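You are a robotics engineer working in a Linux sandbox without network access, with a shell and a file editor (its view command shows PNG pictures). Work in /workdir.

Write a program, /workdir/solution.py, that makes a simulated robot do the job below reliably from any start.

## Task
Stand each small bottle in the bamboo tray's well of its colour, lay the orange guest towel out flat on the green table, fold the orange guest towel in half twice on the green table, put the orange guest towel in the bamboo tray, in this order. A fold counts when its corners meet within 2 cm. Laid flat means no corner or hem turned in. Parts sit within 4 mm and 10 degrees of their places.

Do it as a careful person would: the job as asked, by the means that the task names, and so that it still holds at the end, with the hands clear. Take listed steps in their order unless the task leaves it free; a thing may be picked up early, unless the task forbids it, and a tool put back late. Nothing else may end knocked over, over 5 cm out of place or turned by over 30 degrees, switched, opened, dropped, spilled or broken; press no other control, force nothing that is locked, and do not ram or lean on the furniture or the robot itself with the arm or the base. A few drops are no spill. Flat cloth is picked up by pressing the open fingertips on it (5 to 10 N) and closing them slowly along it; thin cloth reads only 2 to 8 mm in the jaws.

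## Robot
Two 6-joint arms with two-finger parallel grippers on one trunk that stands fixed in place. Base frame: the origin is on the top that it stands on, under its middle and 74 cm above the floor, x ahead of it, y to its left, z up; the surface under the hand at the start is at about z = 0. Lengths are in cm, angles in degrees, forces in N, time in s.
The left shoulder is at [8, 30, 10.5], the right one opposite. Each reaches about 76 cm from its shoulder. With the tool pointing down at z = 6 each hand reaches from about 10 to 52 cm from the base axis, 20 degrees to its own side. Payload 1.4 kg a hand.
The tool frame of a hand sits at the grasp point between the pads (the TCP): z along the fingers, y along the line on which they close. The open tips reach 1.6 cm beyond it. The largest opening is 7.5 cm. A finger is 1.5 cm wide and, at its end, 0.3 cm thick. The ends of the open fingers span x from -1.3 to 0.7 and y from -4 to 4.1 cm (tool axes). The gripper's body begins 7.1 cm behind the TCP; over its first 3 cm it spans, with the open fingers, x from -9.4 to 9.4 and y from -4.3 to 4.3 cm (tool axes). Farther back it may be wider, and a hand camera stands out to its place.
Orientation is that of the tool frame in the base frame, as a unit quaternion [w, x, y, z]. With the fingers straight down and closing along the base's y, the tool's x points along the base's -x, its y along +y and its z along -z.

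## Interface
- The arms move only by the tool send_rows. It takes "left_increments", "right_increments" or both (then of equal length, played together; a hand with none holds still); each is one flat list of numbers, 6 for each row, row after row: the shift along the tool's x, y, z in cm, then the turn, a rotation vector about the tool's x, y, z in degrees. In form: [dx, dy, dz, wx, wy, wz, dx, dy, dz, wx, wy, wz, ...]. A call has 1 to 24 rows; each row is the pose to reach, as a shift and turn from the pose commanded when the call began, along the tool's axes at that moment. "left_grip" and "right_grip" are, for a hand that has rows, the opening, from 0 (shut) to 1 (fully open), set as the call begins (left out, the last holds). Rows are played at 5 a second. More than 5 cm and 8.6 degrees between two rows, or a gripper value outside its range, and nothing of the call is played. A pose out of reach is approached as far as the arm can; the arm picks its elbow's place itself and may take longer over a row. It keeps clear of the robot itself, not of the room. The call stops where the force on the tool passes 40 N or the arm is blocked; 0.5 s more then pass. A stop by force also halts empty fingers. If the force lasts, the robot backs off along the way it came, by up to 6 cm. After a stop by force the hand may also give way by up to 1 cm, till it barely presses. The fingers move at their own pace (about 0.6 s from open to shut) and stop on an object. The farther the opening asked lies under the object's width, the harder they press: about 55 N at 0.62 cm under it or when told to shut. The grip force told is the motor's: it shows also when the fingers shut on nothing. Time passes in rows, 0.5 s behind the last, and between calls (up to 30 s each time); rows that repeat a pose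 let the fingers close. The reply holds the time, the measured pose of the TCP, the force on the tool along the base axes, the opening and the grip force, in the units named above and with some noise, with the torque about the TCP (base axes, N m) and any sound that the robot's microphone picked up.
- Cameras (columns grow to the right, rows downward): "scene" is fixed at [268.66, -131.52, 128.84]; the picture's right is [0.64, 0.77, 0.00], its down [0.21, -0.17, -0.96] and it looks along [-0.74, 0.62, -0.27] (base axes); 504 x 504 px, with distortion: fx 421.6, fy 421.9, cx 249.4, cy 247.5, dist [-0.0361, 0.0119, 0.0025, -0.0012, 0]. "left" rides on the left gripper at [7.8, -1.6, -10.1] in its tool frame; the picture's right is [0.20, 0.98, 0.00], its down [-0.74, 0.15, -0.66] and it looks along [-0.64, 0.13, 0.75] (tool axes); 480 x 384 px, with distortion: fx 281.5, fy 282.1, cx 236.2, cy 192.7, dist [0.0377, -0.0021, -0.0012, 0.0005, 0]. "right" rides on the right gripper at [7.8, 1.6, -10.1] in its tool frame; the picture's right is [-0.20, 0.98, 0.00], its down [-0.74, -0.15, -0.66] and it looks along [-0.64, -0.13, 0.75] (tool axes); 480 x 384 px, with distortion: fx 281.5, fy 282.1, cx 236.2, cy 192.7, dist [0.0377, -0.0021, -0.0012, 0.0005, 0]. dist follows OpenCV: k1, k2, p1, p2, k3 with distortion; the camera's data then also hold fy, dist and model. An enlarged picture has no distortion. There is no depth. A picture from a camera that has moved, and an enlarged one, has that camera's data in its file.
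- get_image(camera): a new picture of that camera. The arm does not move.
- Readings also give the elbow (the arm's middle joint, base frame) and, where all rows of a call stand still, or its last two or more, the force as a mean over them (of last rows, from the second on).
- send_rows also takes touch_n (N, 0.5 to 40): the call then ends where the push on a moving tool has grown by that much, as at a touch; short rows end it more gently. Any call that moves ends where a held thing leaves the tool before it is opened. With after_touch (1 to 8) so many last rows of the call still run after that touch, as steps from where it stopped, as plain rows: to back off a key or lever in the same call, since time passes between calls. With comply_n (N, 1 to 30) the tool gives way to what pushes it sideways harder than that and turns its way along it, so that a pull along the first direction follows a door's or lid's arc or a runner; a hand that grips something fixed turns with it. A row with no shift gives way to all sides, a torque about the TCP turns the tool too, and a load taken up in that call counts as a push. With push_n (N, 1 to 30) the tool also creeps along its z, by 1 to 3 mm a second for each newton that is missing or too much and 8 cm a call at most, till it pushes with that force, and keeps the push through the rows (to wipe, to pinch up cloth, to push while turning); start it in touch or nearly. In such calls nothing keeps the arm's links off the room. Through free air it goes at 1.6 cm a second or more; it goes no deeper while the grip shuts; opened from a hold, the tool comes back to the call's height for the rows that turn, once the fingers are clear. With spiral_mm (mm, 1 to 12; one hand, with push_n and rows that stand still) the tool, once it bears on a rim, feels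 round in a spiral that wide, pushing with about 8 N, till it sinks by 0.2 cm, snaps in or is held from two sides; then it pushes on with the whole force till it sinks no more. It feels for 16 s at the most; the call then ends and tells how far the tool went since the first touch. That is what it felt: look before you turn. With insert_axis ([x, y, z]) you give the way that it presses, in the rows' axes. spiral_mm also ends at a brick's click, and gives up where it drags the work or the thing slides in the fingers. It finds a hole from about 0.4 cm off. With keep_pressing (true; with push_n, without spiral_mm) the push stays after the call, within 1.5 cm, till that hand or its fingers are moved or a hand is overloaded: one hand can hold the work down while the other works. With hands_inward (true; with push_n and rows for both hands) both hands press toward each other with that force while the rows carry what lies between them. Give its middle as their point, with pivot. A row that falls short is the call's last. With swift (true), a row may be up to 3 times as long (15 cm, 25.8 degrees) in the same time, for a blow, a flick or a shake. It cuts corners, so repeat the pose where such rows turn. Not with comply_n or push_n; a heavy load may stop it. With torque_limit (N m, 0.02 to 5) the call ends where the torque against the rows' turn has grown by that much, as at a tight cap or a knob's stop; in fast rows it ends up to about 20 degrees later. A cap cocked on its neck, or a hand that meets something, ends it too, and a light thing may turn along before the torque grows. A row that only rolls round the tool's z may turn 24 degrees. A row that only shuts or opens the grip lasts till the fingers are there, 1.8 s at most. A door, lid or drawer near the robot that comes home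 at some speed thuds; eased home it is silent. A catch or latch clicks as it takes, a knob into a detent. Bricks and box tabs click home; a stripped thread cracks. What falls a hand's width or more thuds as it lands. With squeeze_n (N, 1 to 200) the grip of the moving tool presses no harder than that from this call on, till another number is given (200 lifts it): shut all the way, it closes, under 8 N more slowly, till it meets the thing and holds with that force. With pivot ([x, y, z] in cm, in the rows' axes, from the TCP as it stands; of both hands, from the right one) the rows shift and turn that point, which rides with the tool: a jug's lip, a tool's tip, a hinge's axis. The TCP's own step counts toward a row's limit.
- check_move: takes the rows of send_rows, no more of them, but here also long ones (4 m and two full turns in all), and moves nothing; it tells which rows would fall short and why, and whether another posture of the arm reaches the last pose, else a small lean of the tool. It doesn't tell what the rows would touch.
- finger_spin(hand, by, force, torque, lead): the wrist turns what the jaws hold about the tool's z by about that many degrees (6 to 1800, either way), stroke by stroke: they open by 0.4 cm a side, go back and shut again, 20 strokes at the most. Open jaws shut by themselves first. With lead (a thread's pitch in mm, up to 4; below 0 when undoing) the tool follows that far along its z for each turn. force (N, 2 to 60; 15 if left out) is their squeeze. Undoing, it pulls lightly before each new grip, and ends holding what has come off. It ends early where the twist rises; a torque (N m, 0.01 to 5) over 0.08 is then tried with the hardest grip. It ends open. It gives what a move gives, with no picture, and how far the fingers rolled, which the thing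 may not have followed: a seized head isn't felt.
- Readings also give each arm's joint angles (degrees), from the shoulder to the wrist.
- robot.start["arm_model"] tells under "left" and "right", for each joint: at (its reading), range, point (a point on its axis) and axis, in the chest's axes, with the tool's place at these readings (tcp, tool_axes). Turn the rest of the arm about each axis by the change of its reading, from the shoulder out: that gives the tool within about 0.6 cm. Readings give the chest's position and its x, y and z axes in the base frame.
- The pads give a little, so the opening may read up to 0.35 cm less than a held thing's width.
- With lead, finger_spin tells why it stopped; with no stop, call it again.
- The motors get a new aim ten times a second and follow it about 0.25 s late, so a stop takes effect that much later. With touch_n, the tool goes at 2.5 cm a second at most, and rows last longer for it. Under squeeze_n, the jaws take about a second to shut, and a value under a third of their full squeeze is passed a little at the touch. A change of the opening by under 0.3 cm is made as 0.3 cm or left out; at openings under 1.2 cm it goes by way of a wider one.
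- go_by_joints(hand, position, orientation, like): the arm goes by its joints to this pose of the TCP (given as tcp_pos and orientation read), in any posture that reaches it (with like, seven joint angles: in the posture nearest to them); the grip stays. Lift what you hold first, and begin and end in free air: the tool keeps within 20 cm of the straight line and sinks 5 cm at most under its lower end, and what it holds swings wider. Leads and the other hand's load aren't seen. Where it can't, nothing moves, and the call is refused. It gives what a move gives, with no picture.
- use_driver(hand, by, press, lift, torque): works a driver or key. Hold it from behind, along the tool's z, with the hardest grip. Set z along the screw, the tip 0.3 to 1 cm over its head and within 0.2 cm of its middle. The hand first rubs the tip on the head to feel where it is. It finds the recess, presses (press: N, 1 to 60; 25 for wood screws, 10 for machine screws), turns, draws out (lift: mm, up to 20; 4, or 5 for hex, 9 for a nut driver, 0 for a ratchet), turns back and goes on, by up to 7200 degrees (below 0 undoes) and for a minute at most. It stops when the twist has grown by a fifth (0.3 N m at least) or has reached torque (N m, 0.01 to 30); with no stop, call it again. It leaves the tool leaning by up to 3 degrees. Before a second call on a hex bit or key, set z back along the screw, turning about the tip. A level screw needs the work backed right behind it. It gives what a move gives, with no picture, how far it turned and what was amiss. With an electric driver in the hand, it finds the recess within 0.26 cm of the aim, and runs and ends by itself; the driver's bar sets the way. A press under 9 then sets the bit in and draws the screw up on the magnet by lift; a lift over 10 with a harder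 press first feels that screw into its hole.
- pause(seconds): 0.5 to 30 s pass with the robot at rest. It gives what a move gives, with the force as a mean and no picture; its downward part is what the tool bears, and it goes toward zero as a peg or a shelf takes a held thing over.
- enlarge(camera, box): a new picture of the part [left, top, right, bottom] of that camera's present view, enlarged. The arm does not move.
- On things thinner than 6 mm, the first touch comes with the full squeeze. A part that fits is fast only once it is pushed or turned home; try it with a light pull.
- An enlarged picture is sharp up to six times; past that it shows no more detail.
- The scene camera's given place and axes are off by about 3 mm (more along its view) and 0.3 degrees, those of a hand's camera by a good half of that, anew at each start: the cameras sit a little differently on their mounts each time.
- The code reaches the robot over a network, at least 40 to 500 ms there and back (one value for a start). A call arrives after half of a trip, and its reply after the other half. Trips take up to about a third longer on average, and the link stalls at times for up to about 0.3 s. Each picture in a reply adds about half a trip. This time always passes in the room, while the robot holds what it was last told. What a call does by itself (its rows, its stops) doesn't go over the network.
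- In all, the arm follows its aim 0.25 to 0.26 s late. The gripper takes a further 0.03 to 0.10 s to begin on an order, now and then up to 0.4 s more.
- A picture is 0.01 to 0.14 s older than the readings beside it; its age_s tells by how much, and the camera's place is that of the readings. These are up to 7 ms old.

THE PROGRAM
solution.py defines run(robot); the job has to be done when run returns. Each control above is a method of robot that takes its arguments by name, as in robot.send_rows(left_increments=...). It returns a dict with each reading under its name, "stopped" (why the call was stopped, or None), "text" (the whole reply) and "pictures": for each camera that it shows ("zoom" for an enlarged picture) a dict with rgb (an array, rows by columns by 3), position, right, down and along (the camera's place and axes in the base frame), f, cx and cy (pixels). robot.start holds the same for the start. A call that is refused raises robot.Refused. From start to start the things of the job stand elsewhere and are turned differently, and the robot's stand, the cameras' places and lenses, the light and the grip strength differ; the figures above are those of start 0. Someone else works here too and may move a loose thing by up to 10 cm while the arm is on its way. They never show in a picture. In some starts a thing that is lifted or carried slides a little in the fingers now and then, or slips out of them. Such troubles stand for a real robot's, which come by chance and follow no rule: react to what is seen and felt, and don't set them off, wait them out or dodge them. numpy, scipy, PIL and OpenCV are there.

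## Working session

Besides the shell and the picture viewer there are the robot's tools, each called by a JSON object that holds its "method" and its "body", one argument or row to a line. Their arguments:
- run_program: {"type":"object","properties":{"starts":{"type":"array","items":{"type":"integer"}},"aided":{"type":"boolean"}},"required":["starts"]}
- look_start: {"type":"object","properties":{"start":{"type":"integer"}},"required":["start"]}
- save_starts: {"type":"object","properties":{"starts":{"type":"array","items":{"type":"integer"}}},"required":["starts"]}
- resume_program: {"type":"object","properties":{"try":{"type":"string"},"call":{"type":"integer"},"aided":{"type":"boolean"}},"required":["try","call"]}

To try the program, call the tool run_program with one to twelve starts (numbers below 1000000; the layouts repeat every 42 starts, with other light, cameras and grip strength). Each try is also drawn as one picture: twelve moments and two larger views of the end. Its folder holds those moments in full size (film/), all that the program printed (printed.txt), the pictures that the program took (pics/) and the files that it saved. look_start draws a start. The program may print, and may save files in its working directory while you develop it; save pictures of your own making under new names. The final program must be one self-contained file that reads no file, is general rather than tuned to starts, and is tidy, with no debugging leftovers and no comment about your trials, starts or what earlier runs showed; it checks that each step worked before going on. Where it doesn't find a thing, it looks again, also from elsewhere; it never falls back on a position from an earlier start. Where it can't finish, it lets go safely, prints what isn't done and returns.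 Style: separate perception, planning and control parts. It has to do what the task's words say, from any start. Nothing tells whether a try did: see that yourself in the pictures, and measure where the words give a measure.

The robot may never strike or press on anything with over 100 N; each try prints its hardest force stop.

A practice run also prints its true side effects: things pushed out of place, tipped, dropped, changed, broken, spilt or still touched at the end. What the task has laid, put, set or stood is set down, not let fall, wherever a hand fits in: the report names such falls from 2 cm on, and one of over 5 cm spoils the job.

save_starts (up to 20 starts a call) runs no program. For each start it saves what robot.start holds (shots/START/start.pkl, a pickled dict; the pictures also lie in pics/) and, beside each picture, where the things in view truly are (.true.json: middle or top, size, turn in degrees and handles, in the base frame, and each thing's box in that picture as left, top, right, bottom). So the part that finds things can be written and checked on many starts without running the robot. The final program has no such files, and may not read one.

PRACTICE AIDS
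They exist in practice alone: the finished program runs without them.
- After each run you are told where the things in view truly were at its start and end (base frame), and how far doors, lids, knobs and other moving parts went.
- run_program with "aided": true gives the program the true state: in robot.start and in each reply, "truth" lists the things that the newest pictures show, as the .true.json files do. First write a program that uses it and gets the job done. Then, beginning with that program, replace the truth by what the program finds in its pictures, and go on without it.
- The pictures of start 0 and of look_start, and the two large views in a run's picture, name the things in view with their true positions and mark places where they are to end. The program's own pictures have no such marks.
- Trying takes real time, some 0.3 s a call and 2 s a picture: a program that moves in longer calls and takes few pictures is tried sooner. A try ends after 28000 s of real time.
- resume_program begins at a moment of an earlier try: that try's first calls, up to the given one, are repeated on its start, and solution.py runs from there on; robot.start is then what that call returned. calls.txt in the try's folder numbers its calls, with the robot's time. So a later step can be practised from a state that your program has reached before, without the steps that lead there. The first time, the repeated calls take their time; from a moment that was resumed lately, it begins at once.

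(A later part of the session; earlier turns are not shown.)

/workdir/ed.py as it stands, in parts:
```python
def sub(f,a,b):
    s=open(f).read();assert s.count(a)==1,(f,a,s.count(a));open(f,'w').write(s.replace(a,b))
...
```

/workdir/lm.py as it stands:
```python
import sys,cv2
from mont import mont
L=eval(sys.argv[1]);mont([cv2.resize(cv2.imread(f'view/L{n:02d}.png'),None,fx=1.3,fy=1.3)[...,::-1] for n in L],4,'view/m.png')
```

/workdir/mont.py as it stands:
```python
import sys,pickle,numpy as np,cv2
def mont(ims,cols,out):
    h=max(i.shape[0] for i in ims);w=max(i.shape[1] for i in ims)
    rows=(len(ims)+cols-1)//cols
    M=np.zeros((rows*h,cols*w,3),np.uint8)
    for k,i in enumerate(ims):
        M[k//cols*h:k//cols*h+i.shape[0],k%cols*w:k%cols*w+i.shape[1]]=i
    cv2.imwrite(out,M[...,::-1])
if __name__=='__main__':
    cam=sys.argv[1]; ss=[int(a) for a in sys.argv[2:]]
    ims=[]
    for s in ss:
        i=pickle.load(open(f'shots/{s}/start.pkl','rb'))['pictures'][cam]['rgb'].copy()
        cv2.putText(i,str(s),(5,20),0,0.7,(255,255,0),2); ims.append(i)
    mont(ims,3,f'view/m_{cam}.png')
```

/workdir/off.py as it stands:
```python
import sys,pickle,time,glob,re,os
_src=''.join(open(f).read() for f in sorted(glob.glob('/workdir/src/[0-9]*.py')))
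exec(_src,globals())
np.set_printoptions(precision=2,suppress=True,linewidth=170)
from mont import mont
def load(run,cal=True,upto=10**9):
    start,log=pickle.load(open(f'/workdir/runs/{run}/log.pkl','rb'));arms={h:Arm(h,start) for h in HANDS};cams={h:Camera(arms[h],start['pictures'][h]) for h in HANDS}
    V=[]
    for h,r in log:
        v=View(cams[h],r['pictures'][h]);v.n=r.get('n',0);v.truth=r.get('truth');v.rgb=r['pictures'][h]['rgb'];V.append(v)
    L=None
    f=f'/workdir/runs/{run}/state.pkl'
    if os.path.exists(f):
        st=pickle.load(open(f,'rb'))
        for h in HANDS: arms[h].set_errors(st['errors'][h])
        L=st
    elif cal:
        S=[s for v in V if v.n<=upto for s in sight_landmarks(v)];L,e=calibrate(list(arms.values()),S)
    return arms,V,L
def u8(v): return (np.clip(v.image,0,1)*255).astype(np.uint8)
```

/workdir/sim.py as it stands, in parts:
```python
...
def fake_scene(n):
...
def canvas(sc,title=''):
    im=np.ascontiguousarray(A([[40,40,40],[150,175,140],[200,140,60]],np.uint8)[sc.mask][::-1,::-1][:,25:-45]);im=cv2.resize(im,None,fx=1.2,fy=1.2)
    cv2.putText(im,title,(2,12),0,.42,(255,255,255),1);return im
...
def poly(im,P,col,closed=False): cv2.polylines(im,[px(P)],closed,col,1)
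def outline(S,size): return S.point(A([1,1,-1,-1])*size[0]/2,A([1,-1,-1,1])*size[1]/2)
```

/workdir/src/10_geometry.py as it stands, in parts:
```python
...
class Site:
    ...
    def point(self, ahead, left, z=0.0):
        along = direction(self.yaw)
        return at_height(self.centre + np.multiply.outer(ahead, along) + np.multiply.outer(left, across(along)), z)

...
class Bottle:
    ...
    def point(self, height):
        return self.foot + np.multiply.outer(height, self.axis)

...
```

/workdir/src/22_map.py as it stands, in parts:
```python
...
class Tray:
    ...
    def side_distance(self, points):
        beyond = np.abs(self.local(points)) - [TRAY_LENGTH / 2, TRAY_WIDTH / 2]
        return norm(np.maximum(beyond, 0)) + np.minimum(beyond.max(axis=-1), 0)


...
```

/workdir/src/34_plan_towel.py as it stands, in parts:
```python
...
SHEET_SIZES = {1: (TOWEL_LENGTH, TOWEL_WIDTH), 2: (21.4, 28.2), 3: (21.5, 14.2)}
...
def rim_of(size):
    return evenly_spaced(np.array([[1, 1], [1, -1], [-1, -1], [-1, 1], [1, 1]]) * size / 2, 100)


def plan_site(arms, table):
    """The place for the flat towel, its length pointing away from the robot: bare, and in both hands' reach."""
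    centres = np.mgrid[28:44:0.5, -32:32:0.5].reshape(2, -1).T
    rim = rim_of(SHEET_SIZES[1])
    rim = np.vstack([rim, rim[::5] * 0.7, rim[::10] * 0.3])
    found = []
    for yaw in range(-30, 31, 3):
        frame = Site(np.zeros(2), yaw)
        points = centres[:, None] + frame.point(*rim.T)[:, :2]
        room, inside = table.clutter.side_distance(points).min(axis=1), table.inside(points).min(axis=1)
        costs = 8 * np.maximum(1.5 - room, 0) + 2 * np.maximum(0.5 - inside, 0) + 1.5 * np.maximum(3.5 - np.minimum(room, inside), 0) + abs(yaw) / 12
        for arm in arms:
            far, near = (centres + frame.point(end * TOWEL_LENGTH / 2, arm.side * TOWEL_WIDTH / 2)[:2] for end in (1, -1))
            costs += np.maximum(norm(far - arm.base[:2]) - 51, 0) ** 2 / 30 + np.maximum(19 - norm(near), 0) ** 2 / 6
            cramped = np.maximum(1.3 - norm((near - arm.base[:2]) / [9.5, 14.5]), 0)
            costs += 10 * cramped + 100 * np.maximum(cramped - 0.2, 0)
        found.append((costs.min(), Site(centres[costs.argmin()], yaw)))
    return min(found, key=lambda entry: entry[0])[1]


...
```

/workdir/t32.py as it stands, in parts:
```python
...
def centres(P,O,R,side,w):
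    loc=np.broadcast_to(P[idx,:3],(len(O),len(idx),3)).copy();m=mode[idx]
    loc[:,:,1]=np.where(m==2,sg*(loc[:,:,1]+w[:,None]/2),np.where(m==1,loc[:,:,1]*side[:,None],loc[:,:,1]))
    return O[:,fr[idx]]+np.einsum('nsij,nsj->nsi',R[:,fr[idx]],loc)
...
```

```bash
cd /workdir; cat src/20_perception.py src/32_plan_bottles.py; cat fake.py lay.py
```

```text
# ======================================================================================
# Perception: pictures, bottles, wells and the calibration from them
# ======================================================================================

LOG_CHANNELS = np.array([[1 / 3, -0.5, 1.0], [1 / 3, 1.0, 0.0], [1 / 3, -0.5, -1.0]], np.float32)
TABLE_SHADE = np.array([-0.5, 0.185, 0.075])
COLOURS = {"yellow": (33, 68, 0.56), "green": (92, 150, 0.46), "blue": (200, 245, 0.38),
           "purple": (255, 305, 0.36), "pink": (310, 360, 0.18)}
SHADES = {**COLOURS, "table": (66, 150, 0.12, 0.4, 0.3), "towel": (4, 31, 0.45), "bamboo": (31, 52, 0.3),
          "label": (-1, 70, -1, 0.25, 0.55), "ground": (60, 170, 0.1, 0.7, 0.12)}
PICTURE_SIZE = np.array([480, 384])


def to_hsv(image):
    return cv2.cvtColor(image, cv2.COLOR_RGB2HSV).transpose(2, 0, 1)


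def shade_mask(hsv, hue_low, hue_high, least_saturation, most_saturation=1.1, least_value=0.15):
    hue, saturation, value = hsv
    return ((hue > hue_low) & (hue < hue_high) & (saturation > least_saturation)
            & (saturation < most_saturation) & (value > least_value))


class Camera:
    """A hand's camera; it keeps the white balance that it finds from the table's colour."""

    def __init__(self, arm, picture):
        self.arm = arm
        self.lens = np.array([[picture["f"], 0, picture["cx"]], [0, picture["fy"], picture["cy"]], [0, 0, 1.0]])
        self.distortion = np.array(picture["dist"], float)
        self.table = TABLE_SHADE

    def balanced(self, rgb):
        """The picture with its brightness, warmth and strength of colour set by the table's."""
        logs = np.log((rgb.astype(np.float32) + 3) / 258) @ LOG_CHANNELS
        light, green, warm = np.moveaxis(cv2.blur(logs, (5, 5)), -1, 0)
        table = (light > -1.2) & (green > 0.075) & (green < 0.33) & (np.abs(warm - TABLE_SHADE[2]) < 0.27)
        if table.mean() > 0.04:
            self.table = np.median(logs[table], axis=0)
        strength = np.clip(TABLE_SHADE[1] / self.table[1], 0.75, 1.8)
        logs = (logs - self.table) * [1, strength, strength] + TABLE_SHADE
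        return np.exp(logs @ np.linalg.inv(LOG_CHANNELS)).astype(np.float32)

    def project(self, pose, points):
        local = (np.asarray(points, float) - pose[0]) @ pose[1]
        x, y = np.moveaxis(local[..., :2] / np.maximum(local[..., 2:], 1e-3), -1, 0)
        k1, k2, p1, p2, k3 = self.distortion
        square = np.minimum(x * x + y * y, 2.0)
        radial = 1 + square * (k1 + square * (k2 + square * k3))
        bent = np.stack([x * radial + 2 * p1 * x * y + p2 * (square + 2 * x * x),
                         y * radial + 2 * p2 * x * y + p1 * (square + 2 * y * y)], -1)
        bent[(local[..., 2] < 1) | (square >= 2.0)] = 9.0
        return bent * np.diag(self.lens)[:2] + self.lens[:2, 2]


class View:
    """One picture; its pose follows the arm's calibration as that improves. `lit` leaves out the black fingers."""

    def __init__(self, camera, picture):
        self.camera = camera
        self.joints = camera.arm.picture_joints(picture)
        self.image = camera.balanced(picture["rgb"])
        self.hsv = to_hsv(cv2.GaussianBlur(self.image, (0, 0), 0.7))
        self.lit = 1 - cv2.dilate(opened(self.hsv[2] < np.where(self.hsv[1] < 0.35, 0.46, 0.3), 4).astype(np.float32), round_kernel(3))

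    @property
    def pose(self):
        return self.camera.arm.camera(self.joints)

    def mask(self, shade):
        mask = shade_mask(self.hsv, *SHADES[shade])
        if shade in ("yellow", "bamboo"):
            mask &= (self.hsv[0] + 45 * self.hsv[1] > 74) == (shade == "yellow")
        return mask * (self.lit if shade in ("towel", "ground", "bamboo") else np.float32(1))

    def project(self, points):
        return self.camera.project(self.pose, points)

    def on_plane(self, pixels, z):
        place, axes = self.pose
        flat = cv2.undistortPoints(np.array(pixels, float).reshape(-1, 1, 2), self.camera.lens, self.camera.distortion)
        rays = np.column_stack([flat[:, 0], np.ones(len(flat))]) @ axes.T
        points = place + rays * (z - place[2]) / np.minimum(rays[:, 2:], -1e-3)
        return points.reshape(np.shape(pixels)[:-1] + (3,))

    def sample(self, layer, points):
        """The layer's values where these points appear; zero outside the picture."""
        pixels = self.project(points).astype(np.float32)
        rows = pixels.reshape(len(pixels), -1, 2)
        return cv2.remap(layer, rows[..., 0], rows[..., 1], cv2.INTER_LINEAR).reshape(pixels.shape[:-1] + layer.shape[2:])

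    def patches(self, shade, z, least_pixels=12):
        """Where the patches of a shade lie on a level plane, within the arms' reach."""
        joined = cv2.dilate(self.mask(shade).astype(np.uint8), np.ones((5, 5), np.uint8))
        count, labels, _, centres = cv2.connectedComponentsWithStats(joined)
        sizes = np.bincount(labels.ravel(), self.mask(shade).ravel(), count)
        places = [self.on_plane(centres[i], z) for i in np.argsort(-sizes)[:4] if sizes[i] >= least_pixels]
        return [place for place in places if 0 < place[0] < 70 and abs(place[1]) < 75]


def plane_grid(centre, reach, step, z):
    ticks = np.arange(-reach, reach + step / 2, step)
    return at_height(np.stack(np.meshgrid(centre[0] + ticks, centre[1] + ticks, indexing="ij"), -1), z)


def disc_kernel(inner, outer, step):
    ticks = np.arange(-round(outer / step), round(outer / step) + 1) * step
    radii = np.hypot(*np.meshgrid(ticks, ticks))
    kernel = ((radii >= inner) & (radii <= outer)).astype(np.float32)
    return kernel / kernel.sum()


def fit_circle(view, centre, radius, usable=None, rays=48):
    """Moves a level circle onto the edge near it; gives its centre and the share of it that fits."""
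    spokes = at_height(direction(np.arange(rays) * 360 / rays), 0)
    model = np.column_stack([spokes[:, :2], np.ones(rays)])
    growth, index = 0.0, np.arange(rays)
    for reach in (0.3, 0.24, 0.22):
        ticks = np.linspace(-reach, reach, 25)
        profile = view.sample(view.image, centre + spokes[:, None] * (radius + growth + ticks)[:, None])
        slope = norm(ndimage.gaussian_filter1d(profile, 1.5, axis=1, order=1))
        peak = slope[:, 1:-1].argmax(axis=1) + 1
        before, top, after = (slope[index, peak + k] for k in (-1, 0, 1))
        between = np.clip(0.5 * (before - after) / np.minimum(before - 2 * top + after, -1e-9), -1, 1)
        misses = ticks[peak] + between * (ticks[1] - ticks[0])
        valid = (top >= before) & (top >= after) & (profile.max(axis=2).min(axis=1) > 0.02)
        if usable is not None:
            valid &= usable(centre, spokes)
        change = np.zeros(3)
        for tolerance in (reach, 0.12, 0.06, 0.05):
            weights = valid * np.minimum(top / (np.median(top) + 1e-9), 1) / (1 + ((misses - model @ change) / tolerance) ** 2)
            change = np.linalg.solve(model.T @ (model * weights[:, None]) + np.diag([0.01, 0.01, 2.0]),
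                                     model.T @ (weights * misses) - [0, 0, 2.0 * growth])
        centre, growth = centre + [change[0], change[1], 0], growth + change[2]
    return centre, np.mean(valid & (np.abs(misses - model @ change) < 0.07))


def find_cap(view, colour, z, near=None, reach=6.0):
    """The centre of the cap of a standing bottle, whose top is at this height, or None."""
    mask = view.mask(colour)
    brightness = mask * view.hsv[2]
    spokes = at_height(direction(np.arange(0, 360, 15)), 0)
    found = []
    for centre in view.patches(colour, z, 40) if near is None else [near]:
        grid = plane_grid(centre, reach, 0.1, z)
        places = grid[cv2.filter2D(view.sample(mask, grid), -1, disc_kernel(0, 0.9, 0.1)) > 0.93][:30000]
        if len(places):
            inner, outer = (view.sample(brightness, places[:, None] + spokes * (CAP_RADIUS + by)) for by in (-0.17, 0.17))
            away = spokes[:, :2] @ ((places - view.pose[0])[:, :2] / (view.pose[0][2] - z)).T
            clear_behind = 1 - (view.sample(mask, places[:, None] + spokes * 1.5) * np.clip(away.T * 4 - 0.8, 0, 1)).mean(axis=1) * 4
            scores = np.clip((inner - outer) / inner.mean(axis=1)[:, None] / 0.15, -1, 1).mean(axis=1) + clear_behind + inner.mean(axis=1)
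            found.append((scores.max(), places[scores.argmax()]))
    if not found:
        return None
    centre, share = fit_circle(view, max(found, key=lambda entry: entry[0])[1], CAP_RADIUS)
    rim = view.sample(view.hsv[2], centre + spokes * (CAP_RADIUS + 0.4))
    return centre if share > 0.6 and rim.min() > 0 else None


def find_well(view, colour, near=None, reach=4.0, least_share=0.7):
    """The centre of the mouth of the well with a ring of this colour, or None."""
    mask = view.mask(colour)
    found = []
    for centre in view.patches(colour, TRAY_TOP) if near is None else [near]:
        grid = plane_grid(centre, reach + RING_RADIUS, 0.1, TRAY_TOP)
        seen = view.sample(mask, grid)
        scores = (cv2.filter2D(seen, -1, disc_kernel(WELL_RADIUS + 0.1, RING_RADIUS - 0.1, 0.1), borderType=0)
                  - cv2.filter2D(seen, -1, disc_kernel(0, WELL_RADIUS - 0.2, 0.1), borderType=0))
        found.append((scores.max(), grid.reshape(-1, 3)[scores.argmax()]))
    score, centre = max(found, key=lambda entry: entry[0], default=(0, None))
    if score < 0.35:
        return None

    def open_rim(centre, spokes):
        return ((view.sample(mask, centre + spokes * (WELL_RADIUS + 0.25)) > 0.2)
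                & (view.sample(mask, centre + spokes * (WELL_RADIUS - 0.3)) < 0.5))

    centre, share = fit_circle(view, centre, WELL_RADIUS, open_rim)
    return centre if share > least_share else None


def measure_slide(before, after, held):
    """How far a held bottle has slid down between two views, by its label; None if it has also tilted."""
    arm = before.camera.arm
    facing = unit(arm.camera_place - held.axis * (arm.camera_place @ held.axis))
    surface = BOTTLE_RADIUS * direction(np.arange(-45, 46, 5)) @ [facing, np.cross(held.axis, facing)]
    step, highest = 0.05, LABEL_TOP + 0.8

    def unwrapped(view, top, bottom):
        place, axes = arm.pose(view.joints)
        points = place + (held.point(np.arange(top, bottom, -step))[:, None] + surface) @ axes.T
        return cv2.GaussianBlur(view.sample(view.image.min(axis=2), points), (0, 0), 1.5)

    scores = cv2.matchTemplate(unwrapped(after, highest + 0.5, -1.5), unwrapped(before, highest, LABEL_FOOT - 0.4),
                               cv2.TM_CCOEFF_NORMED)[:, 0]
    return scores.argmax() * step - 0.5 if scores.max() > 0.6 else None


def triangulate(origins, targets):
    """The point nearest to the lines of sight, and its distance from each."""
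    rays = unit(targets - origins)
    squash = np.eye(3) - rays[:, :, None] * rays[:, None]
    point = np.linalg.lstsq(squash.sum(axis=0), np.einsum("nij,nj->i", squash, origins), rcond=None)[0]
    return point, norm(np.einsum("nij,nj->ni", squash, point - origins))


def find_standing_bottle(views, colour, near):
    """The bottle near a place, if several views agree on a cap at the height of one that stands."""
    cap, reach = at_height(near, BOTTLE_HEIGHT + GREY_TRAY_FLOOR), 10.0
    for _ in range(2):
        seen = [(view.pose[0], find_cap(view, colour, cap[2], cap, reach)) for view in views]
        seen = np.array([pair for pair in seen if pair[1] is not None])
        if len(seen) < 2:
            return None
        cap, misses = triangulate(seen[:, 0], seen[:, 1])
        while misses.max() > 0.35 and len(seen) > 2:
            seen = np.delete(seen, misses.argmax(), axis=0)
            cap, misses = triangulate(seen[:, 0], seen[:, 1])
        levels = np.array([0.0, GREY_TRAY_FLOOR, TRAY_FLOOR, TRAY_TOP]) + BOTTLE_HEIGHT
        level = levels[np.abs(levels - cap[2]).argmin()]
        if misses.max() > 0.35 or abs(level - cap[2]) > 1.0:
            return None
        cap, reach = at_height(cap, level), 2.5
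    return bottle_under(cap)


def find_lying_bottle(views, colour, near):
    """The bottle near a place, matched by its coloured head and its label as they look from above."""
    step, height = 0.2, BOTTLE_RADIUS + 0.5
    grid = plane_grid(near, 12, step, height)
    heads, labels = (np.mean([view.sample(view.mask(shade), grid) for view in views], axis=0) for shade in (colour, "label"))
    offsets = plane_grid((0, 0), 5, step, 0)[..., :2]
    found = []
    for yaw in range(0, 360, 4):
        length, side = offsets @ direction(yaw) + BOTTLE_HEIGHT / 2, np.abs(offsets @ across(direction(yaw)))
        within = side < np.where(length > 6.2, CAP_RADIUS, BOTTLE_RADIUS)
        foot, label, head = (within & (length > low) & (length < high)
                             for low, high in itertools.pairwise((0, LABEL_FOOT, LABEL_TOP, BOTTLE_HEIGHT)))
        kernel = np.where(head, 1.0, np.where(foot, 0.2, -0.5)) / head.sum()
        scores = cv2.filter2D(heads, -1, kernel, borderType=0) + cv2.filter2D(labels, -1, 0.4 * label / label.sum(), borderType=0)
        axis = at_height(direction(yaw), 0)
        found.append((scores.max(), Bottle(grid.reshape(-1, 3)[scores.argmax()] - axis * BOTTLE_HEIGHT / 2, axis)))
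    score, bottle = max(found, key=lambda entry: entry[0])
    return bottle if score > 0.55 else None


@dataclass
class Sighting:
    view: View
    name: tuple
    pixel: np.ndarray
    height: float

    def place(self):
        return self.view.on_plane(self.pixel, self.height)


def sight_landmarks(view):
    """The wells and the caps of the bottles in the grey tray that this view shows."""
    places = {}
    for colour in COLOURS:
        places["well", colour] = find_well(view, colour)
        places["cap", colour] = find_cap(view, colour, GREY_TRAY_FLOOR + BOTTLE_HEIGHT)
    return [Sighting(view, name, view.project(place), place[2]) for name, place in places.items() if place is not None]


def agreed_places(sightings):
    """For each landmark, the place that lies nearest to all its sightings."""
    places = {}
    for name in {sighting.name for sighting in sightings}:
        seen = np.array([sighting.place() for sighting in sightings if sighting.name == name])
        places[name] = seen[np.minimum(norm(seen[:, None] - seen), 8).sum(axis=1).argmin()]
    return places


def calibrate(arms, sightings):
    """Fits joint offsets, camera mounts and landmarks; gives the landmarks and each miss in pixels."""
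    guess = agreed_places(sightings)
    names = sorted(guess)
    which = np.array([names.index(sighting.name) for sighting in sightings])
    heights = np.array([guess[name][2] for name in names])
    unknowns = len(ERROR_SPREAD) * len(arms)
    groups = []
    for arm in arms:
        own = [i for i, sighting in enumerate(sightings) if sighting.view.camera.arm is arm]
        if own:
            groups.append((sightings[own[0]].view.camera, own, np.array([sightings[i].view.joints for i in own])))
    pixels = np.array([sighting.pixel for sighting in sightings])

    def landmarks(values):
        return at_height(values[unknowns:].reshape(-1, 2), heights)

    def misses(values):
        for arm, errors in zip(arms, values[:unknowns].reshape(len(arms), -1)):
            arm.set_errors(errors)
        shown = np.zeros_like(pixels)
        for camera, own, joints in groups:
            place, axes = camera.arm.camera(joints)
            shown[own] = camera.project((place[:, None], axes), landmarks(values)[which[own], None])[:, 0]
        return shown - pixels

    values = np.concatenate([arm.errors for arm in arms] + [guess[name][:2] for name in names])
    for tolerance in (40.0, 15.0, 5.0, 2.0, 1.2, 1.2):
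        weights = 0.8 / max(tolerance / 4, 1) / np.sqrt(1 + (norm(misses(values)) / tolerance) ** 2)
        values = least_squares(lambda tried: np.concatenate([(misses(tried) * weights[:, None]).ravel(),
                                                             tried[:unknowns]]), values, max_nfev=8).x
    return dict(zip(names, landmarks(values))), norm(misses(values))


BOTTLE_OPENING, GRIP_HEIGHT, EASY_REACH = 4.8, 5.7, 46.0


def bottle_spheres(held):
    return [[*held.point(height), BOTTLE_RADIUS] for height in (1.4, 3.4, 5.4)]


def bottle_in_hand(bottle, place, axes):
    """The bottle in the tool frame, once the jaws have centred it between them."""
    axis = unit(bottle.axis @ axes * [1, 0, 1])
    return Bottle((bottle.point(GRIP_HEIGHT) - place) @ axes * [1, 0, 1] - GRIP_HEIGHT * axis, axis)


def upright_poses(held, foot, yaws):
    """The tool poses, one for each yaw, in which the held bottle stands on this point."""
    axes = tool_axes(yaws, -np.degrees(np.arctan2(held.axis[0], -held.axis[2])))
    return foot - axes @ held.foot, axes


def rated_postures(arm, places, axes, clearance):
    """The joints for several tool poses, and the cost of each: infinite if out of reach or not clear of things."""
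    joints = arm.solve(places, axes)
    hover = arm.reach(at_height(places, HOVER), axes)
    margins = np.minimum(arm.joint_margin(joints), arm.joint_margin(arm.solve(places + UP, axes)))
    gaps = np.minimum(clearance(joints), clearance(hover))
    costs = np.abs(joints[:, 5]) / 20 + 30 * np.maximum(1.5 - gaps, 0) + np.maximum(10 - margins, 0) / 2
    costs += np.maximum(LOADED_SHOULDER - hover[:, 1], 0)
    costs[(margins < 2) | (gaps < 0.1) | (arm.joint_margin(hover) < 1.5)] = np.inf
    return joints, costs


def best_posture(arm, places, axes, clearance, extra_costs):
    joints, costs = rated_postures(arm, places, axes, clearance)
    if costs.min() == np.inf:
        raise Setback(f"the {arm.hand} hand can't get there")
    return joints[(costs + extra_costs).argmin()]


def plan_bottle_grip(arm, bottle, clearance):
    """The posture to grip a bottle in; at one that lies, the fingers lean toward its foot if they can."""
    if bottle.stands:
        yaws, leans = np.mgrid[-180:180:10, 0:40:5].reshape(2, -1)
        costs = leans / 2
    else:
        backward, leans = np.meshgrid([1, -1], np.arange(-20, 39, 2))
        backward, leans = backward.ravel(), leans.ravel()
        yaws, costs = heading(bottle.axis) + 90 * (1 + backward), 40.0 - backward * leans
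    return best_posture(arm, np.tile(bottle.point(GRIP_HEIGHT), (len(yaws), 1)), tool_axes(yaws, leans), clearance, costs)


def plan_lying(arm, held, place, clearance):
    """The posture that lays a held bottle down with its foot away from the arm, where it is easy to stand up."""
    lean = np.degrees(np.arctan2(held.axis[2], held.axis[0]))
    lean, flipped = wrap(2 * lean) / 2, held.axis[0] < 0
    yaws = np.arange(-180, 180, 5)
    costs = np.abs(wrap(yaws + 180 * flipped - heading(place - arm.base)))
    return best_posture(arm, np.tile(place, (len(yaws), 1)), tool_axes(yaws, -lean), clearance, costs / 2)


def plan_standing(arm, held, foot, clearance):
    yaws = np.arange(-180, 180, 5)
    return best_posture(arm, *upright_poses(held, foot, yaws), clearance, np.zeros(len(yaws)))


def plan_bare_spot(arms, table, blocks, near):
    """A bare place that these arms reach with upright fingers."""
    spots = MAP_CELLS[::2, ::2].reshape(-1, 3)
    room = np.min([table.room(spots)] + [block.side_distance(spots) for block in blocks], axis=0)
    reaches = np.array([norm((spots - arm.base)[:, :2]) for arm in arms])
    costs = (4 * np.maximum(7 - room, 0) + np.maximum(reaches - 36, 0).sum(axis=0) + 3 * np.maximum(22 - reaches, 0).sum(axis=0)
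             + 3 * np.maximum(21 - norm(spots), 0) + norm(spots - near) / 20)
    return spots[costs.argmin()]


def cheapest_way(cells, costs, start, goal, count=120):
    """A smooth line of evenly spaced points through a grid of costs."""
    index = np.arange(costs.size).reshape(costs.shape)[2:-2, 2:-2].ravel()
    steps = [(i, j) for i in range(-2, 3) for j in range(-2, 3) if np.gcd(i, j) == 1]
    targets = np.array([index + i * costs.shape[1] + j for i, j in steps])
    weights = norm(np.array(steps))[:, None] * (costs.ravel()[index] + costs.ravel()[targets])
    graph = csr_matrix((weights.ravel(), (np.tile(index, len(steps)), targets.ravel())), (costs.size, costs.size))
    points = cells.reshape(-1, 3)[:, :2]
    route, last = [norm(points - start[:2]).argmin()], norm(points - goal[:2]).argmin()
    previous = dijkstra(graph, indices=last, return_predecessors=True)[1]
    while previous[route[-1]] >= 0:
        route.append(previous[route[-1]])
    way = np.vstack([start[:2], points[route[1:-1]], goal[:2]])
    for _ in range(4):
        way[1:-1] = (way[:-2] + 2 * way[1:-1] + way[2:]) / 4
    return evenly_spaced(way, count)


def plan_carry(arm, start, goal, held, blocks, clearance):
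    """A joint path that takes a bottle round what stands in its way, and over low things."""
    ends = [arm.pose(joints) for joints in (start, goal)]
    feet = np.array([place + axes @ held.foot for place, axes in ends])
    cells = MAP_CELLS[::2, ::2]
    reaches = norm((cells - arm.base)[..., :2])
    costs = 1 + 3 * (np.maximum(18 - reaches, 0) + np.maximum(reaches - 46, 0) + np.maximum(18 - norm(cells), 0))
    for block in blocks:
        costs += (4 + block.height ** 2 / 4) * np.clip((5 - block.side_distance(cells)) / 3, 0, 1) ** 2
    way = cheapest_way(cells, costs, *feet)
    needed = np.max([np.where(block.side_distance(way) < BOTTLE_RADIUS + 0.9, block.height + 0.8, 0) for block in blocks], axis=0)
    heights = (needed + 1.6 - 0.8 * np.maximum(norm(way[:, None] - way) - 1.5, 0)).max(axis=1)
    bearings, share = heading(way - arm.base[:2]), np.linspace(0, 1, len(way))
    first, last = turn(2, -bearings[0]) @ ends[0][1], turn(2, -bearings[-1]) @ ends[1][1]
    rolls = turn(2, (goal[5] - start[5]) * share)
    axes = turn(2, bearings) @ rolls @ first @ from_rotvec(share[:, None] * to_rotvec((rolls[-1] @ first).T @ last))
    axes = np.concatenate([np.repeat(axes[:1], 8, axis=0), axes])
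    for extra in (0, 1.5, 3, 5, 7):
        line = np.vstack([np.linspace(feet[0], [*way[0], heights[0] + extra], 8), at_height(way, heights + extra)])
        path = arm.reach(line - axes @ held.foot, axes)
        if arm.joint_margin(path).min() > 1 and clearance(path).min() > min(1.0, clearance(path[[0, -1]]).min() - 0.3):
            return path
    raise Setback("no clear way for the bottle")
"""kinematic stand-in for the robot, to test plans offline"""
from off import *
A=np.array
class Fake(Skills):
    def __init__(s,n=1):
        class R: pass
        r=R();r.start=pickle.load(open(f'/workdir/shots/{n}/start.pkl','rb'));super().__init__(r)
        s.q={h:PARKED+[25*SIDE[h],0,0,0,0,0] for h in HANDS};s.w=dict.fromkeys(HANDS,.4);s.log=[]
    def joints(s,h): return s.q[h]
    def width(s,h): return s.w[h]
    def follow(s,paths,pace=0,grips=None,**o):
        for h,p in paths.items(): s.q[h]=p[-1]
        s.log.append(paths);return True
    def play(s,rows,grips=None,**o): return s.follow(rows)
class NoScene:
    def blocks(s): return []
def rect(S,a,l,sa,sl):
    return Corner(S.point(a,l)[:2],A([-sa*direction(S.yaw),-sl*across(direction(S.yaw))]),A([30,28.]),0)
def rep(k,W,tag):
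    P=k.log[-1];g=min(k.arms[h].clearance(P[h],[],k.arms[OTHER[h]].all_spheres(P[OTHER[h]] if OTHER[h] in P else k.q[OTHER[h]],3.6),3.6,floor=-1.5).min() for h in P)
    print(tag,f'gap {g:.1f}',*(f'{h[0]} m {Arm.joint_margin(P[h]).min():.0f} dq {np.abs(np.diff(P[h],axis=0)).max():.0f} q {P[h][-1].round().astype(int)} ys {yaw_and_slant(k.pose(h)[1]).round().astype(int)}' for h in P))
_pc=plan_carrying
import builtins
def plan_carrying_dbg(arms,starts,tips,yaws,gaps):
    P=_pc(arms,starts,tips,yaws,gaps);G=gaps(P)
    for i in range(0,len(P),2): print(tips[i,:,2].round(),P[i].round().astype(int).tolist(),G[i].round(1))
    return P
def dbg(): _pc.__globals__["plan_carrying"]=plan_carrying_dbg
import json,glob,numpy as np,cv2
def layout(s):
    T=[]
    for c in ('scene','left','right'): T+=json.load(open(f'/workdir/shots/{s}/pics/000_{c}.true.json'))['things']
    g=lambda n,k='centre':next((o for o in T if o['name']==n and k in o),None)
    tw=g('orange guest towel');
    return dict(table=np.array(tw['centre'][:2])-[12.5,-2.4],bam=g('bamboo tray'),grey=g('small grey tray'),towel=tw,bottles={o['name']:o for o in T if 'bottle' in o['name']})
def rect(c,w,l,yaw):
    a=np.radians(yaw);u=np.array([np.cos(a),np.sin(a)]);v=np.array([-u[1],u[0]]);c=np.array(c[:2])
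    return np.array([c+u*w/2*i+v*l/2*j for i,j in((-1,-1),(1,-1),(1,1),(-1,1))])
if __name__=='__main__':
    from scipy import ndimage
    ims=[]
    for s in range(42):
        L=layout(s);k=2.5
        px=lambda P:np.round(np.c_[(85-np.array(P)[:,1])*k,(66-np.array(P)[:,0])*k]).astype(np.int32)
        im=np.full((int(82*k),int(165*k),3),40,np.uint8)
        cv2.fillPoly(im,[px(rect(L['table'],69,119,0))],(139,174,150))
        for o,col in((L['bam'],(60,140,200)),(L['grey'],(90,90,90))):
            if o: cv2.fillPoly(im,[px(rect(o['centre'],*o['size'][:2],o['yaw']))],col)
        for y in(30,-30): cv2.fillPoly(im,[px(rect((6,y),7,20,0))],(0,0,0))
        cv2.circle(im,tuple(px([[0,0]])[0]),int(4.5*k),(0,0,0),-1)
        free=(im==(139,174,150)).all(2);D=ndimage.distance_transform_edt(free)/k
        best={}
        for yaw in range(-90,90,5):
            K=np.zeros((141,141),np.uint8);P=rect((0,0),44.4,30,yaw);cv2.fillPoly(K,[np.round(np.c_[70-P[:,1]*k,70-P[:,0]*k]).astype(np.int32)],1)
            E=cv2.erode(D.astype(np.float32),K,borderValue=0);
            yy=85-np.arange(E.shape[1])/k;E[:,np.abs(yy)>28]=0
            i=np.unravel_index(E.argmax(),E.shape);best[yaw]=(E[i],66-i[0]/k,85-i[1]/k)
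        y=max(best,key=lambda y:best[y][0]);
        cv2.polylines(im,[px(rect(best[y][1:],44.4,30,y))],True,(0,60,255),1);cv2.putText(im,f'{s} c{best[y][0]:.1f} y{y} c0 {best[0][0]:.1f} c90 {best[-90][0]:.1f}',(2,12),0,.45,(255,255,255),1);ims.append(im[...,::-1])
    from mont import mont
    mont([cv2.resize(i,None,fx=.8,fy=.8,interpolation=cv2.INTER_AREA) for i in ims],5,'view/m.png')
```

```bash
cd /workdir; export OMP_NUM_THREADS=1; cat > t44.py <<'E'
from sim import *
for n in eval(sys.argv[1]):
    k,sc=fake_scene(n);S=plan_site(k.arms.values(),sc.table);P=S.point(*rim_of(SHEET_SIZES[1]).T)
    print(n,S.centre,S.yaw,'room %.1f inside %.1f'%(sc.table.clutter.side_distance(P).min(),sc.table.inside(P).min()))
    im=canvas(sc,f'{n} {S.centre} {S.yaw}');poly(im,outline(S,SHEET_SIZES[1]),(255,60,0),True);cv2.imwrite(f'view/L{n:02d}.png',im[...,::-1])
E
python3 t44.py '(20,28,29,32,37,39,8,14,16,21,26,31)'; python3 lm.py '(20,28,29,32,37,39,8,14,16,21,26,31)'
```

```text
20 [ 35. -22.] 15 room 2.7 inside 2.7
28 [32.5 -2. ] 0 room 1.5 inside -2.0
29 [33.5 23.5] -9 room 1.5 inside 0.1
32 [ 35.  -21.5] 15 room 2.9 inside 2.7
37 [35. 22.] -15 room 2.8 inside 2.7
39 [33.5 27.5] -6 room 1.7 inside 0.7
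8 [34.5  0. ] 0 room 3.5 inside 6.0
14 [37. -5.] 0 room 3.5 inside 3.5
16 [38.  8.] 0 room 2.5 inside 2.5
21 [34.5  0. ] 0 room 4.0 inside 6.0
26 [33.5 -1.5] 0 room 2.0 inside 2.0
31 [34.5  0. ] 0 room 5.0 inside 6.0
```

View /workdir/view/m.png

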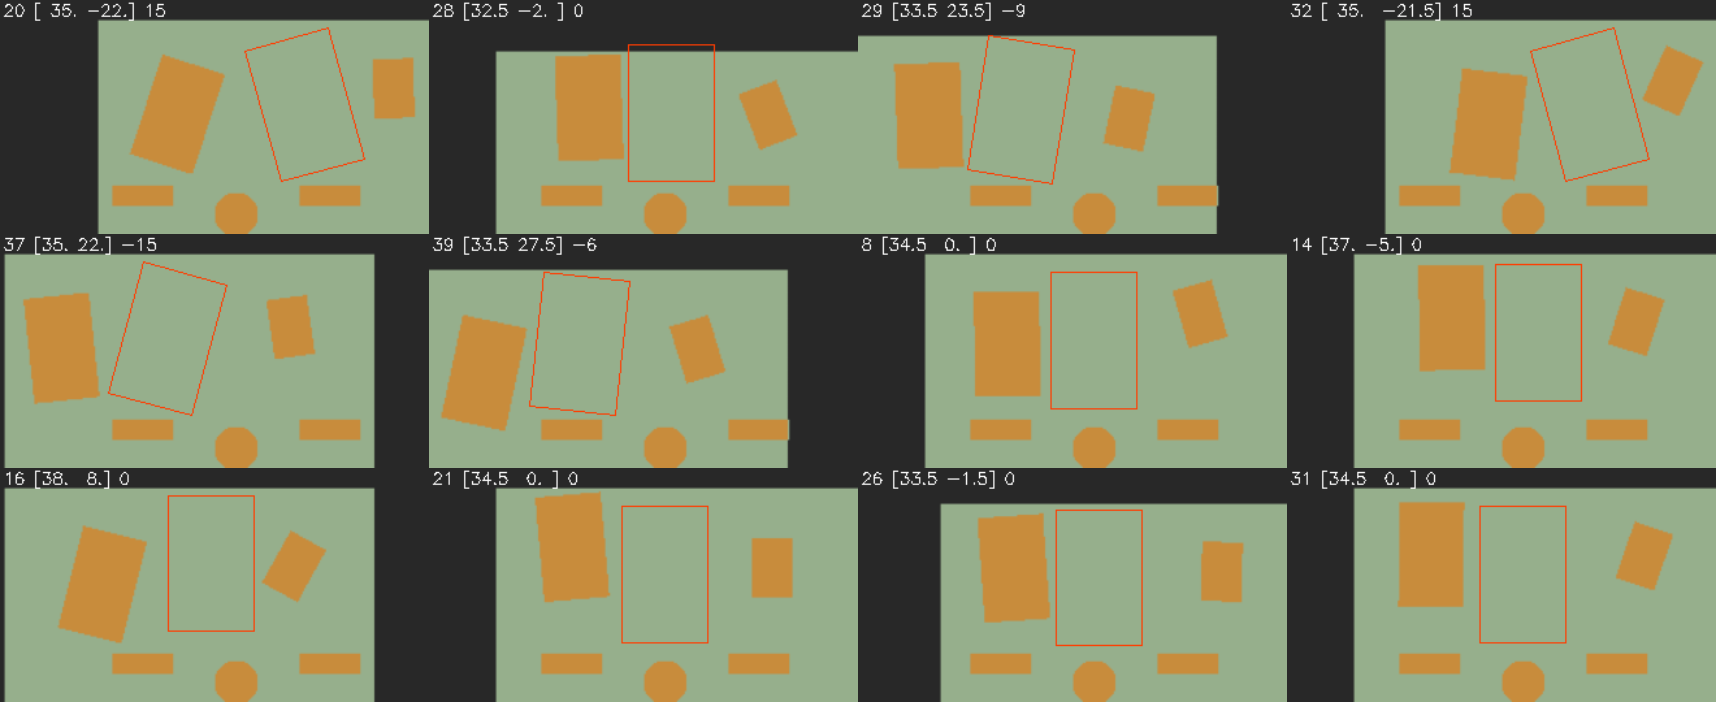

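```bash
cd /workdir; export OMP_NUM_THREADS=1; python3 - <<'E'
from ed import *
sub('src/34_plan_towel.py',"""        costs = 8 * np.maximum(1.5 - room, 0) + 2 * np.maximum(0.5 - inside, 0) + 1.5 * np.maximum(3.5 - np.minimum(room, inside), 0) + abs(yaw) / 12
""","""        costs = 8 * np.maximum(1.2 - room, 0) + 3 * np.maximum(0.5 - inside, 0) + 1.5 * np.maximum(3.5 - np.minimum(room, inside), 0)
        costs += abs(yaw) / 12 + np.maximum(np.abs(centres[:, 1] + 3) - 10, 0) ** 2 / 12
""")
E
cat ed.py off.py | head -40; python3 t44.py '(20,28,29,32,37,39,4,23,30,35,26,16)'; python3 lm.py '(20,28,29,32,37,39,4,23,30,35,26,16)'
```

```text
def sub(f,a,b):
    s=open(f).read();assert s.count(a)==1,(f,a,s.count(a));open(f,'w').write(s.replace(a,b))
def between(f,a,b,new):
    s=open(f).read();i=s.index(a);j=s.index(b,i) if b else len(s);open(f,'w').write(s[:i]+new+s[j:])
import sys,pickle,time,glob,re,os
_src=''.join(open(f).read() for f in sorted(glob.glob('/workdir/src/[0-9]*.py')))
exec(_src,globals())
np.set_printoptions(precision=2,suppress=True,linewidth=170)
from mont import mont
def load(run,cal=True,upto=10**9):
    start,log=pickle.load(open(f'/workdir/runs/{run}/log.pkl','rb'));arms={h:Arm(h,start) for h in HANDS};cams={h:Camera(arms[h],start['pictures'][h]) for h in HANDS}
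    V=[]
    for h,r in log:
        v=View(cams[h],r['pictures'][h]);v.n=r.get('n',0);v.truth=r.get('truth');v.rgb=r['pictures'][h]['rgb'];V.append(v)
    L=None
    f=f'/workdir/runs/{run}/state.pkl'
    if os.path.exists(f):
        st=pickle.load(open(f,'rb'))
        for h in HANDS: arms[h].set_errors(st['errors'][h])
        L=st
    elif cal:
        S=[s for v in V if v.n<=upto for s in sight_landmarks(v)];L,e=calibrate(list(arms.values()),S)
    return arms,V,L
def u8(v): return (np.clip(v.image,0,1)*255).astype(np.uint8)
20 [ 34.5 -18. ] 21 room 2.7 inside 2.6
28 [29.5 -2. ] -3 room 0.9 inside 0.3
29 [31.5 14.5] -24 room 1.1 inside 0.3
32 [ 35.  -20.5] 15 room 2.5 inside 2.7
37 [37.5  7. ] 0 room 3.0 inside 3.0
39 [32. 17.] -18 room 1.1 inside 0.3
4 [32. -3.] -6 room 2.3 inside 2.2
23 [32.  0.] 0 room 3.5 inside 3.5
30 [32.  0.] 0 room 3.5 inside 3.5
35 [33.   0.5] 0 room 2.5 inside 2.5
26 [34. -1.] 0 room 1.5 inside 1.5
16 [38.  8.] 0 room 2.5 inside 2.5
```

```bash
cd /workdir; export OMP_NUM_THREADS=1; (python3 t40.py '(20,28,29,26)' &  python3 t40.py '(32,37,39,4)'; wait); python3 lm.py '(20,28,29,32,37,39,4,26)'; cat t42.py
```

```text
32 [ 35.  -20.5] 15 [l-105/12 r-45/12 >9/0] [ 30. -22.] 15 [l14/12 r16/15 >49/5] [ 32. -29.] 15 [r15/16 >14] [32. 11.] -7 6s
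20 [ 34.5 -18. ] 21 [l-99/16 r-39/12 >8/0] [ 37. -17.] 21 [l21/9 r22/22 >48/6] [ 40. -24.] 21 [l-158/23 >17] [35. 18.] -18 8s
37 [37.5  7. ] 0 [l60/3 r120/3 >7/3] [37.  7.] 0 [l-90/8 >0] [31.  7.] 32 [l32/9 r33/22 >8/8] [34.  1.] 32 [l32/16 >1] [35. 56.] 6 5s
39 [32. 17.] -18 FAIL1 the hands can't fold the towel where it lies 2s
28 [29.5 -2. ] -3 [l-123/9 r132/5 >2/0] [37. -2.] -3 [l-93/8 >0] [35. -5.] 24 [l23/9 r25/22 >27/8] [ 38. -12.] 24 [l24/16 >1] [37. 24.] 2 6s
29 [31.5 14.5] -24 FAIL1 the hands can't fold the towel where it lies 2s
4 [32. -3.] -6 [l54/3 r114/5 >9/0] [37. -4.] -6 [l-96/8 >0] [32. -5.] 25 [l-155/9 r26/18 >16/15] [ 35. -11.] 25 [l25/16 >1] [36. 27.] -21 6s
26 [34. -1.] 0 [l-120/5 r120/9 >2/0] [39. -1.] 0 [l-90/9 >0] [37. -6.] 31 [l-149/8 r33/22 >23/17] [ 41. -12.] 31 [l31/16 >0] [39. 26.] 4 6s
from sim import *
class FW(TowelWork):
    def tension(s): return 0 if s.span()<25.5 else 10
    def shift_seen(s,hand,point,guess=np.zeros(2),reach=2): return guess
for n,c,yaw in eval(sys.argv[1]):
    k,sc=fake_scene(n);W=FW(k,sc);S=W.site=Site(A(c,float),yaw);row=f'{n} {c} {yaw}'
    G,cost=W.plan_pair(rect(S,5,11,1,1),rect(S,5,-11,1,-1));W.take(G);span=W.stretch()
    for frame,sp,stages in plan_layings(S,span,True):
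        try: P=W.plan_way({h:k.joints(h) for h in HANDS},W.abreast(frame,sp,stages),W.twists);row+=' ok%d'%max(norm(yaw_and_slant(k.arms[h].pose(P[h][-1])[1])[1:]) for h in HANDS)
        except Setback: row+=' no'
    sh=ideal_sheet(S.centre,yaw,SHEET_SIZES[1]);tip=sh.corners[-1,1].tip
    print(row,tip,[round(W.plan({'left':[(corner_pinch(tip,direction(yaw-45),direction(yaw-tw)),0)]})[1],0).item() if 1 else 0 for tw in range(0,91,15)] if 0 else ['%.0f'%W.plan({'left':[(corner_pinch(tip,direction(yaw-45),direction(yaw-tw)),0)]})[1] for tw in range(0,91,15)],flush=True)
```

View /workdir/view/m.png

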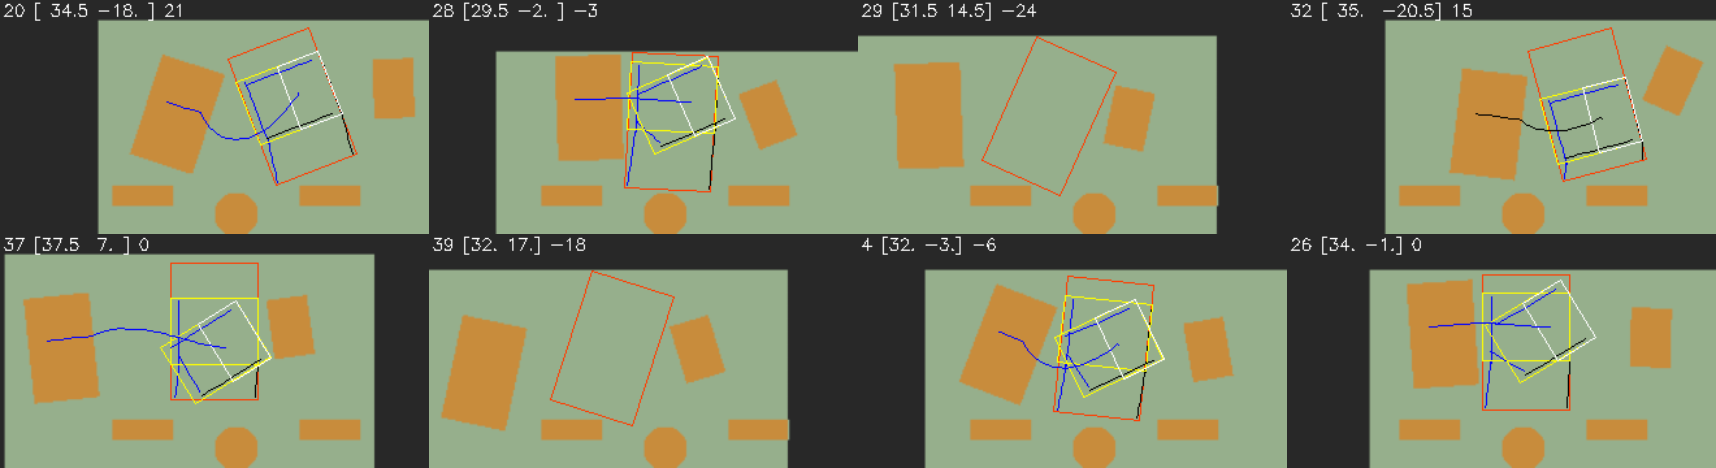

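```bash
cd /workdir; export OMP_NUM_THREADS=1; python3 - <<'E'
from ed import *
sub('src/34_plan_towel.py',"3 * np.maximum(0.5 - inside, 0)","2.5 * np.maximum(0.5 - inside, 0)")
sub('src/34_plan_towel.py',"costs += abs(yaw) / 12 + ","costs += max(yaw / 12, -yaw / 6, -yaw - 8) + ")
E
(python3 t40.py '(20,28,29,26)' &  python3 t40.py '(32,37,39,4)'; wait); python3 t44.py '(28,29,39)'
```

```text
32 [ 35.  -20.5] 15 [l-105/12 r-45/12 >9/0] [ 30. -22.] 15 [l14/12 r16/15 >49/5] [ 32. -29.] 15 [r15/16 >14] [32. 11.] -7 6s
20 [ 34.5 -18. ] 21 [l-99/16 r-39/12 >8/0] [ 37. -17.] 21 [l21/9 r22/22 >48/6] [ 40. -24.] 21 [l-158/23 >17] [35. 18.] -18 7s
28 [31.5 -1.5] 0 [l-120/16 r120/5 >4/0] [39. -2.] 0 [l-90/8 >0] [36. -3.] 26 [l-64/8 >6] [35. -3.] 28 [l-62/8 >5] [36. -4.] 33 [l-57/8 >6] [35. -4.] 36 4s
37 [37.5  7. ] 0 [l60/3 r120/3 >7/3] [37.  7.] 0 [l-90/8 >0] [31.  7.] 32 [l32/9 r33/22 >8/8] [34.  1.] 32 [l32/16 >1] [35. 56.] 6 6s
29 [38.  12.5] 0 [l60/12 r120/3 >4/5] [35. 12.] 0 [l-90/8 >0] [31.  9.] 37 [l37/9 r38/22 >7/8] [35.  3.] 37 [l37/16 >0] [34. 53.] 2 4s
39 [28. 14.] 30 [l-75/12 r135/3 >0/0] [23. 11.] 30 [l-59/12 >5] [21. 11.] 36 [l-54/8 >6] [20. 11.] 38 [l-52/8 >6] [19. 11.] 41 [l-49/9 >7] [19. 10.] 43 5s
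26 [34. -1.] 0 [l-120/5 r120/9 >2/0] [39. -1.] 0 [l-90/9 >0] [37. -6.] 31 [l-149/8 r33/22 >23/17] [ 41. -12.] 31 [l31/16 >0] [39. 26.] 4 5s
4 [32. -3.] -6 [l54/3 r114/5 >9/0] [37. -4.] -6 [l-96/8 >0] [32. -5.] 25 [l-155/9 r26/18 >16/15] [ 35. -11.] 25 [l25/16 >1] [36. 27.] -21 5s
28 [31.5 -1.5] 0 room 1.0 inside -1.0
29 [38.  12.5] 0 room 1.5 inside -2.5
39 [28. 14.] 30 room 0.7 inside 3.7
```

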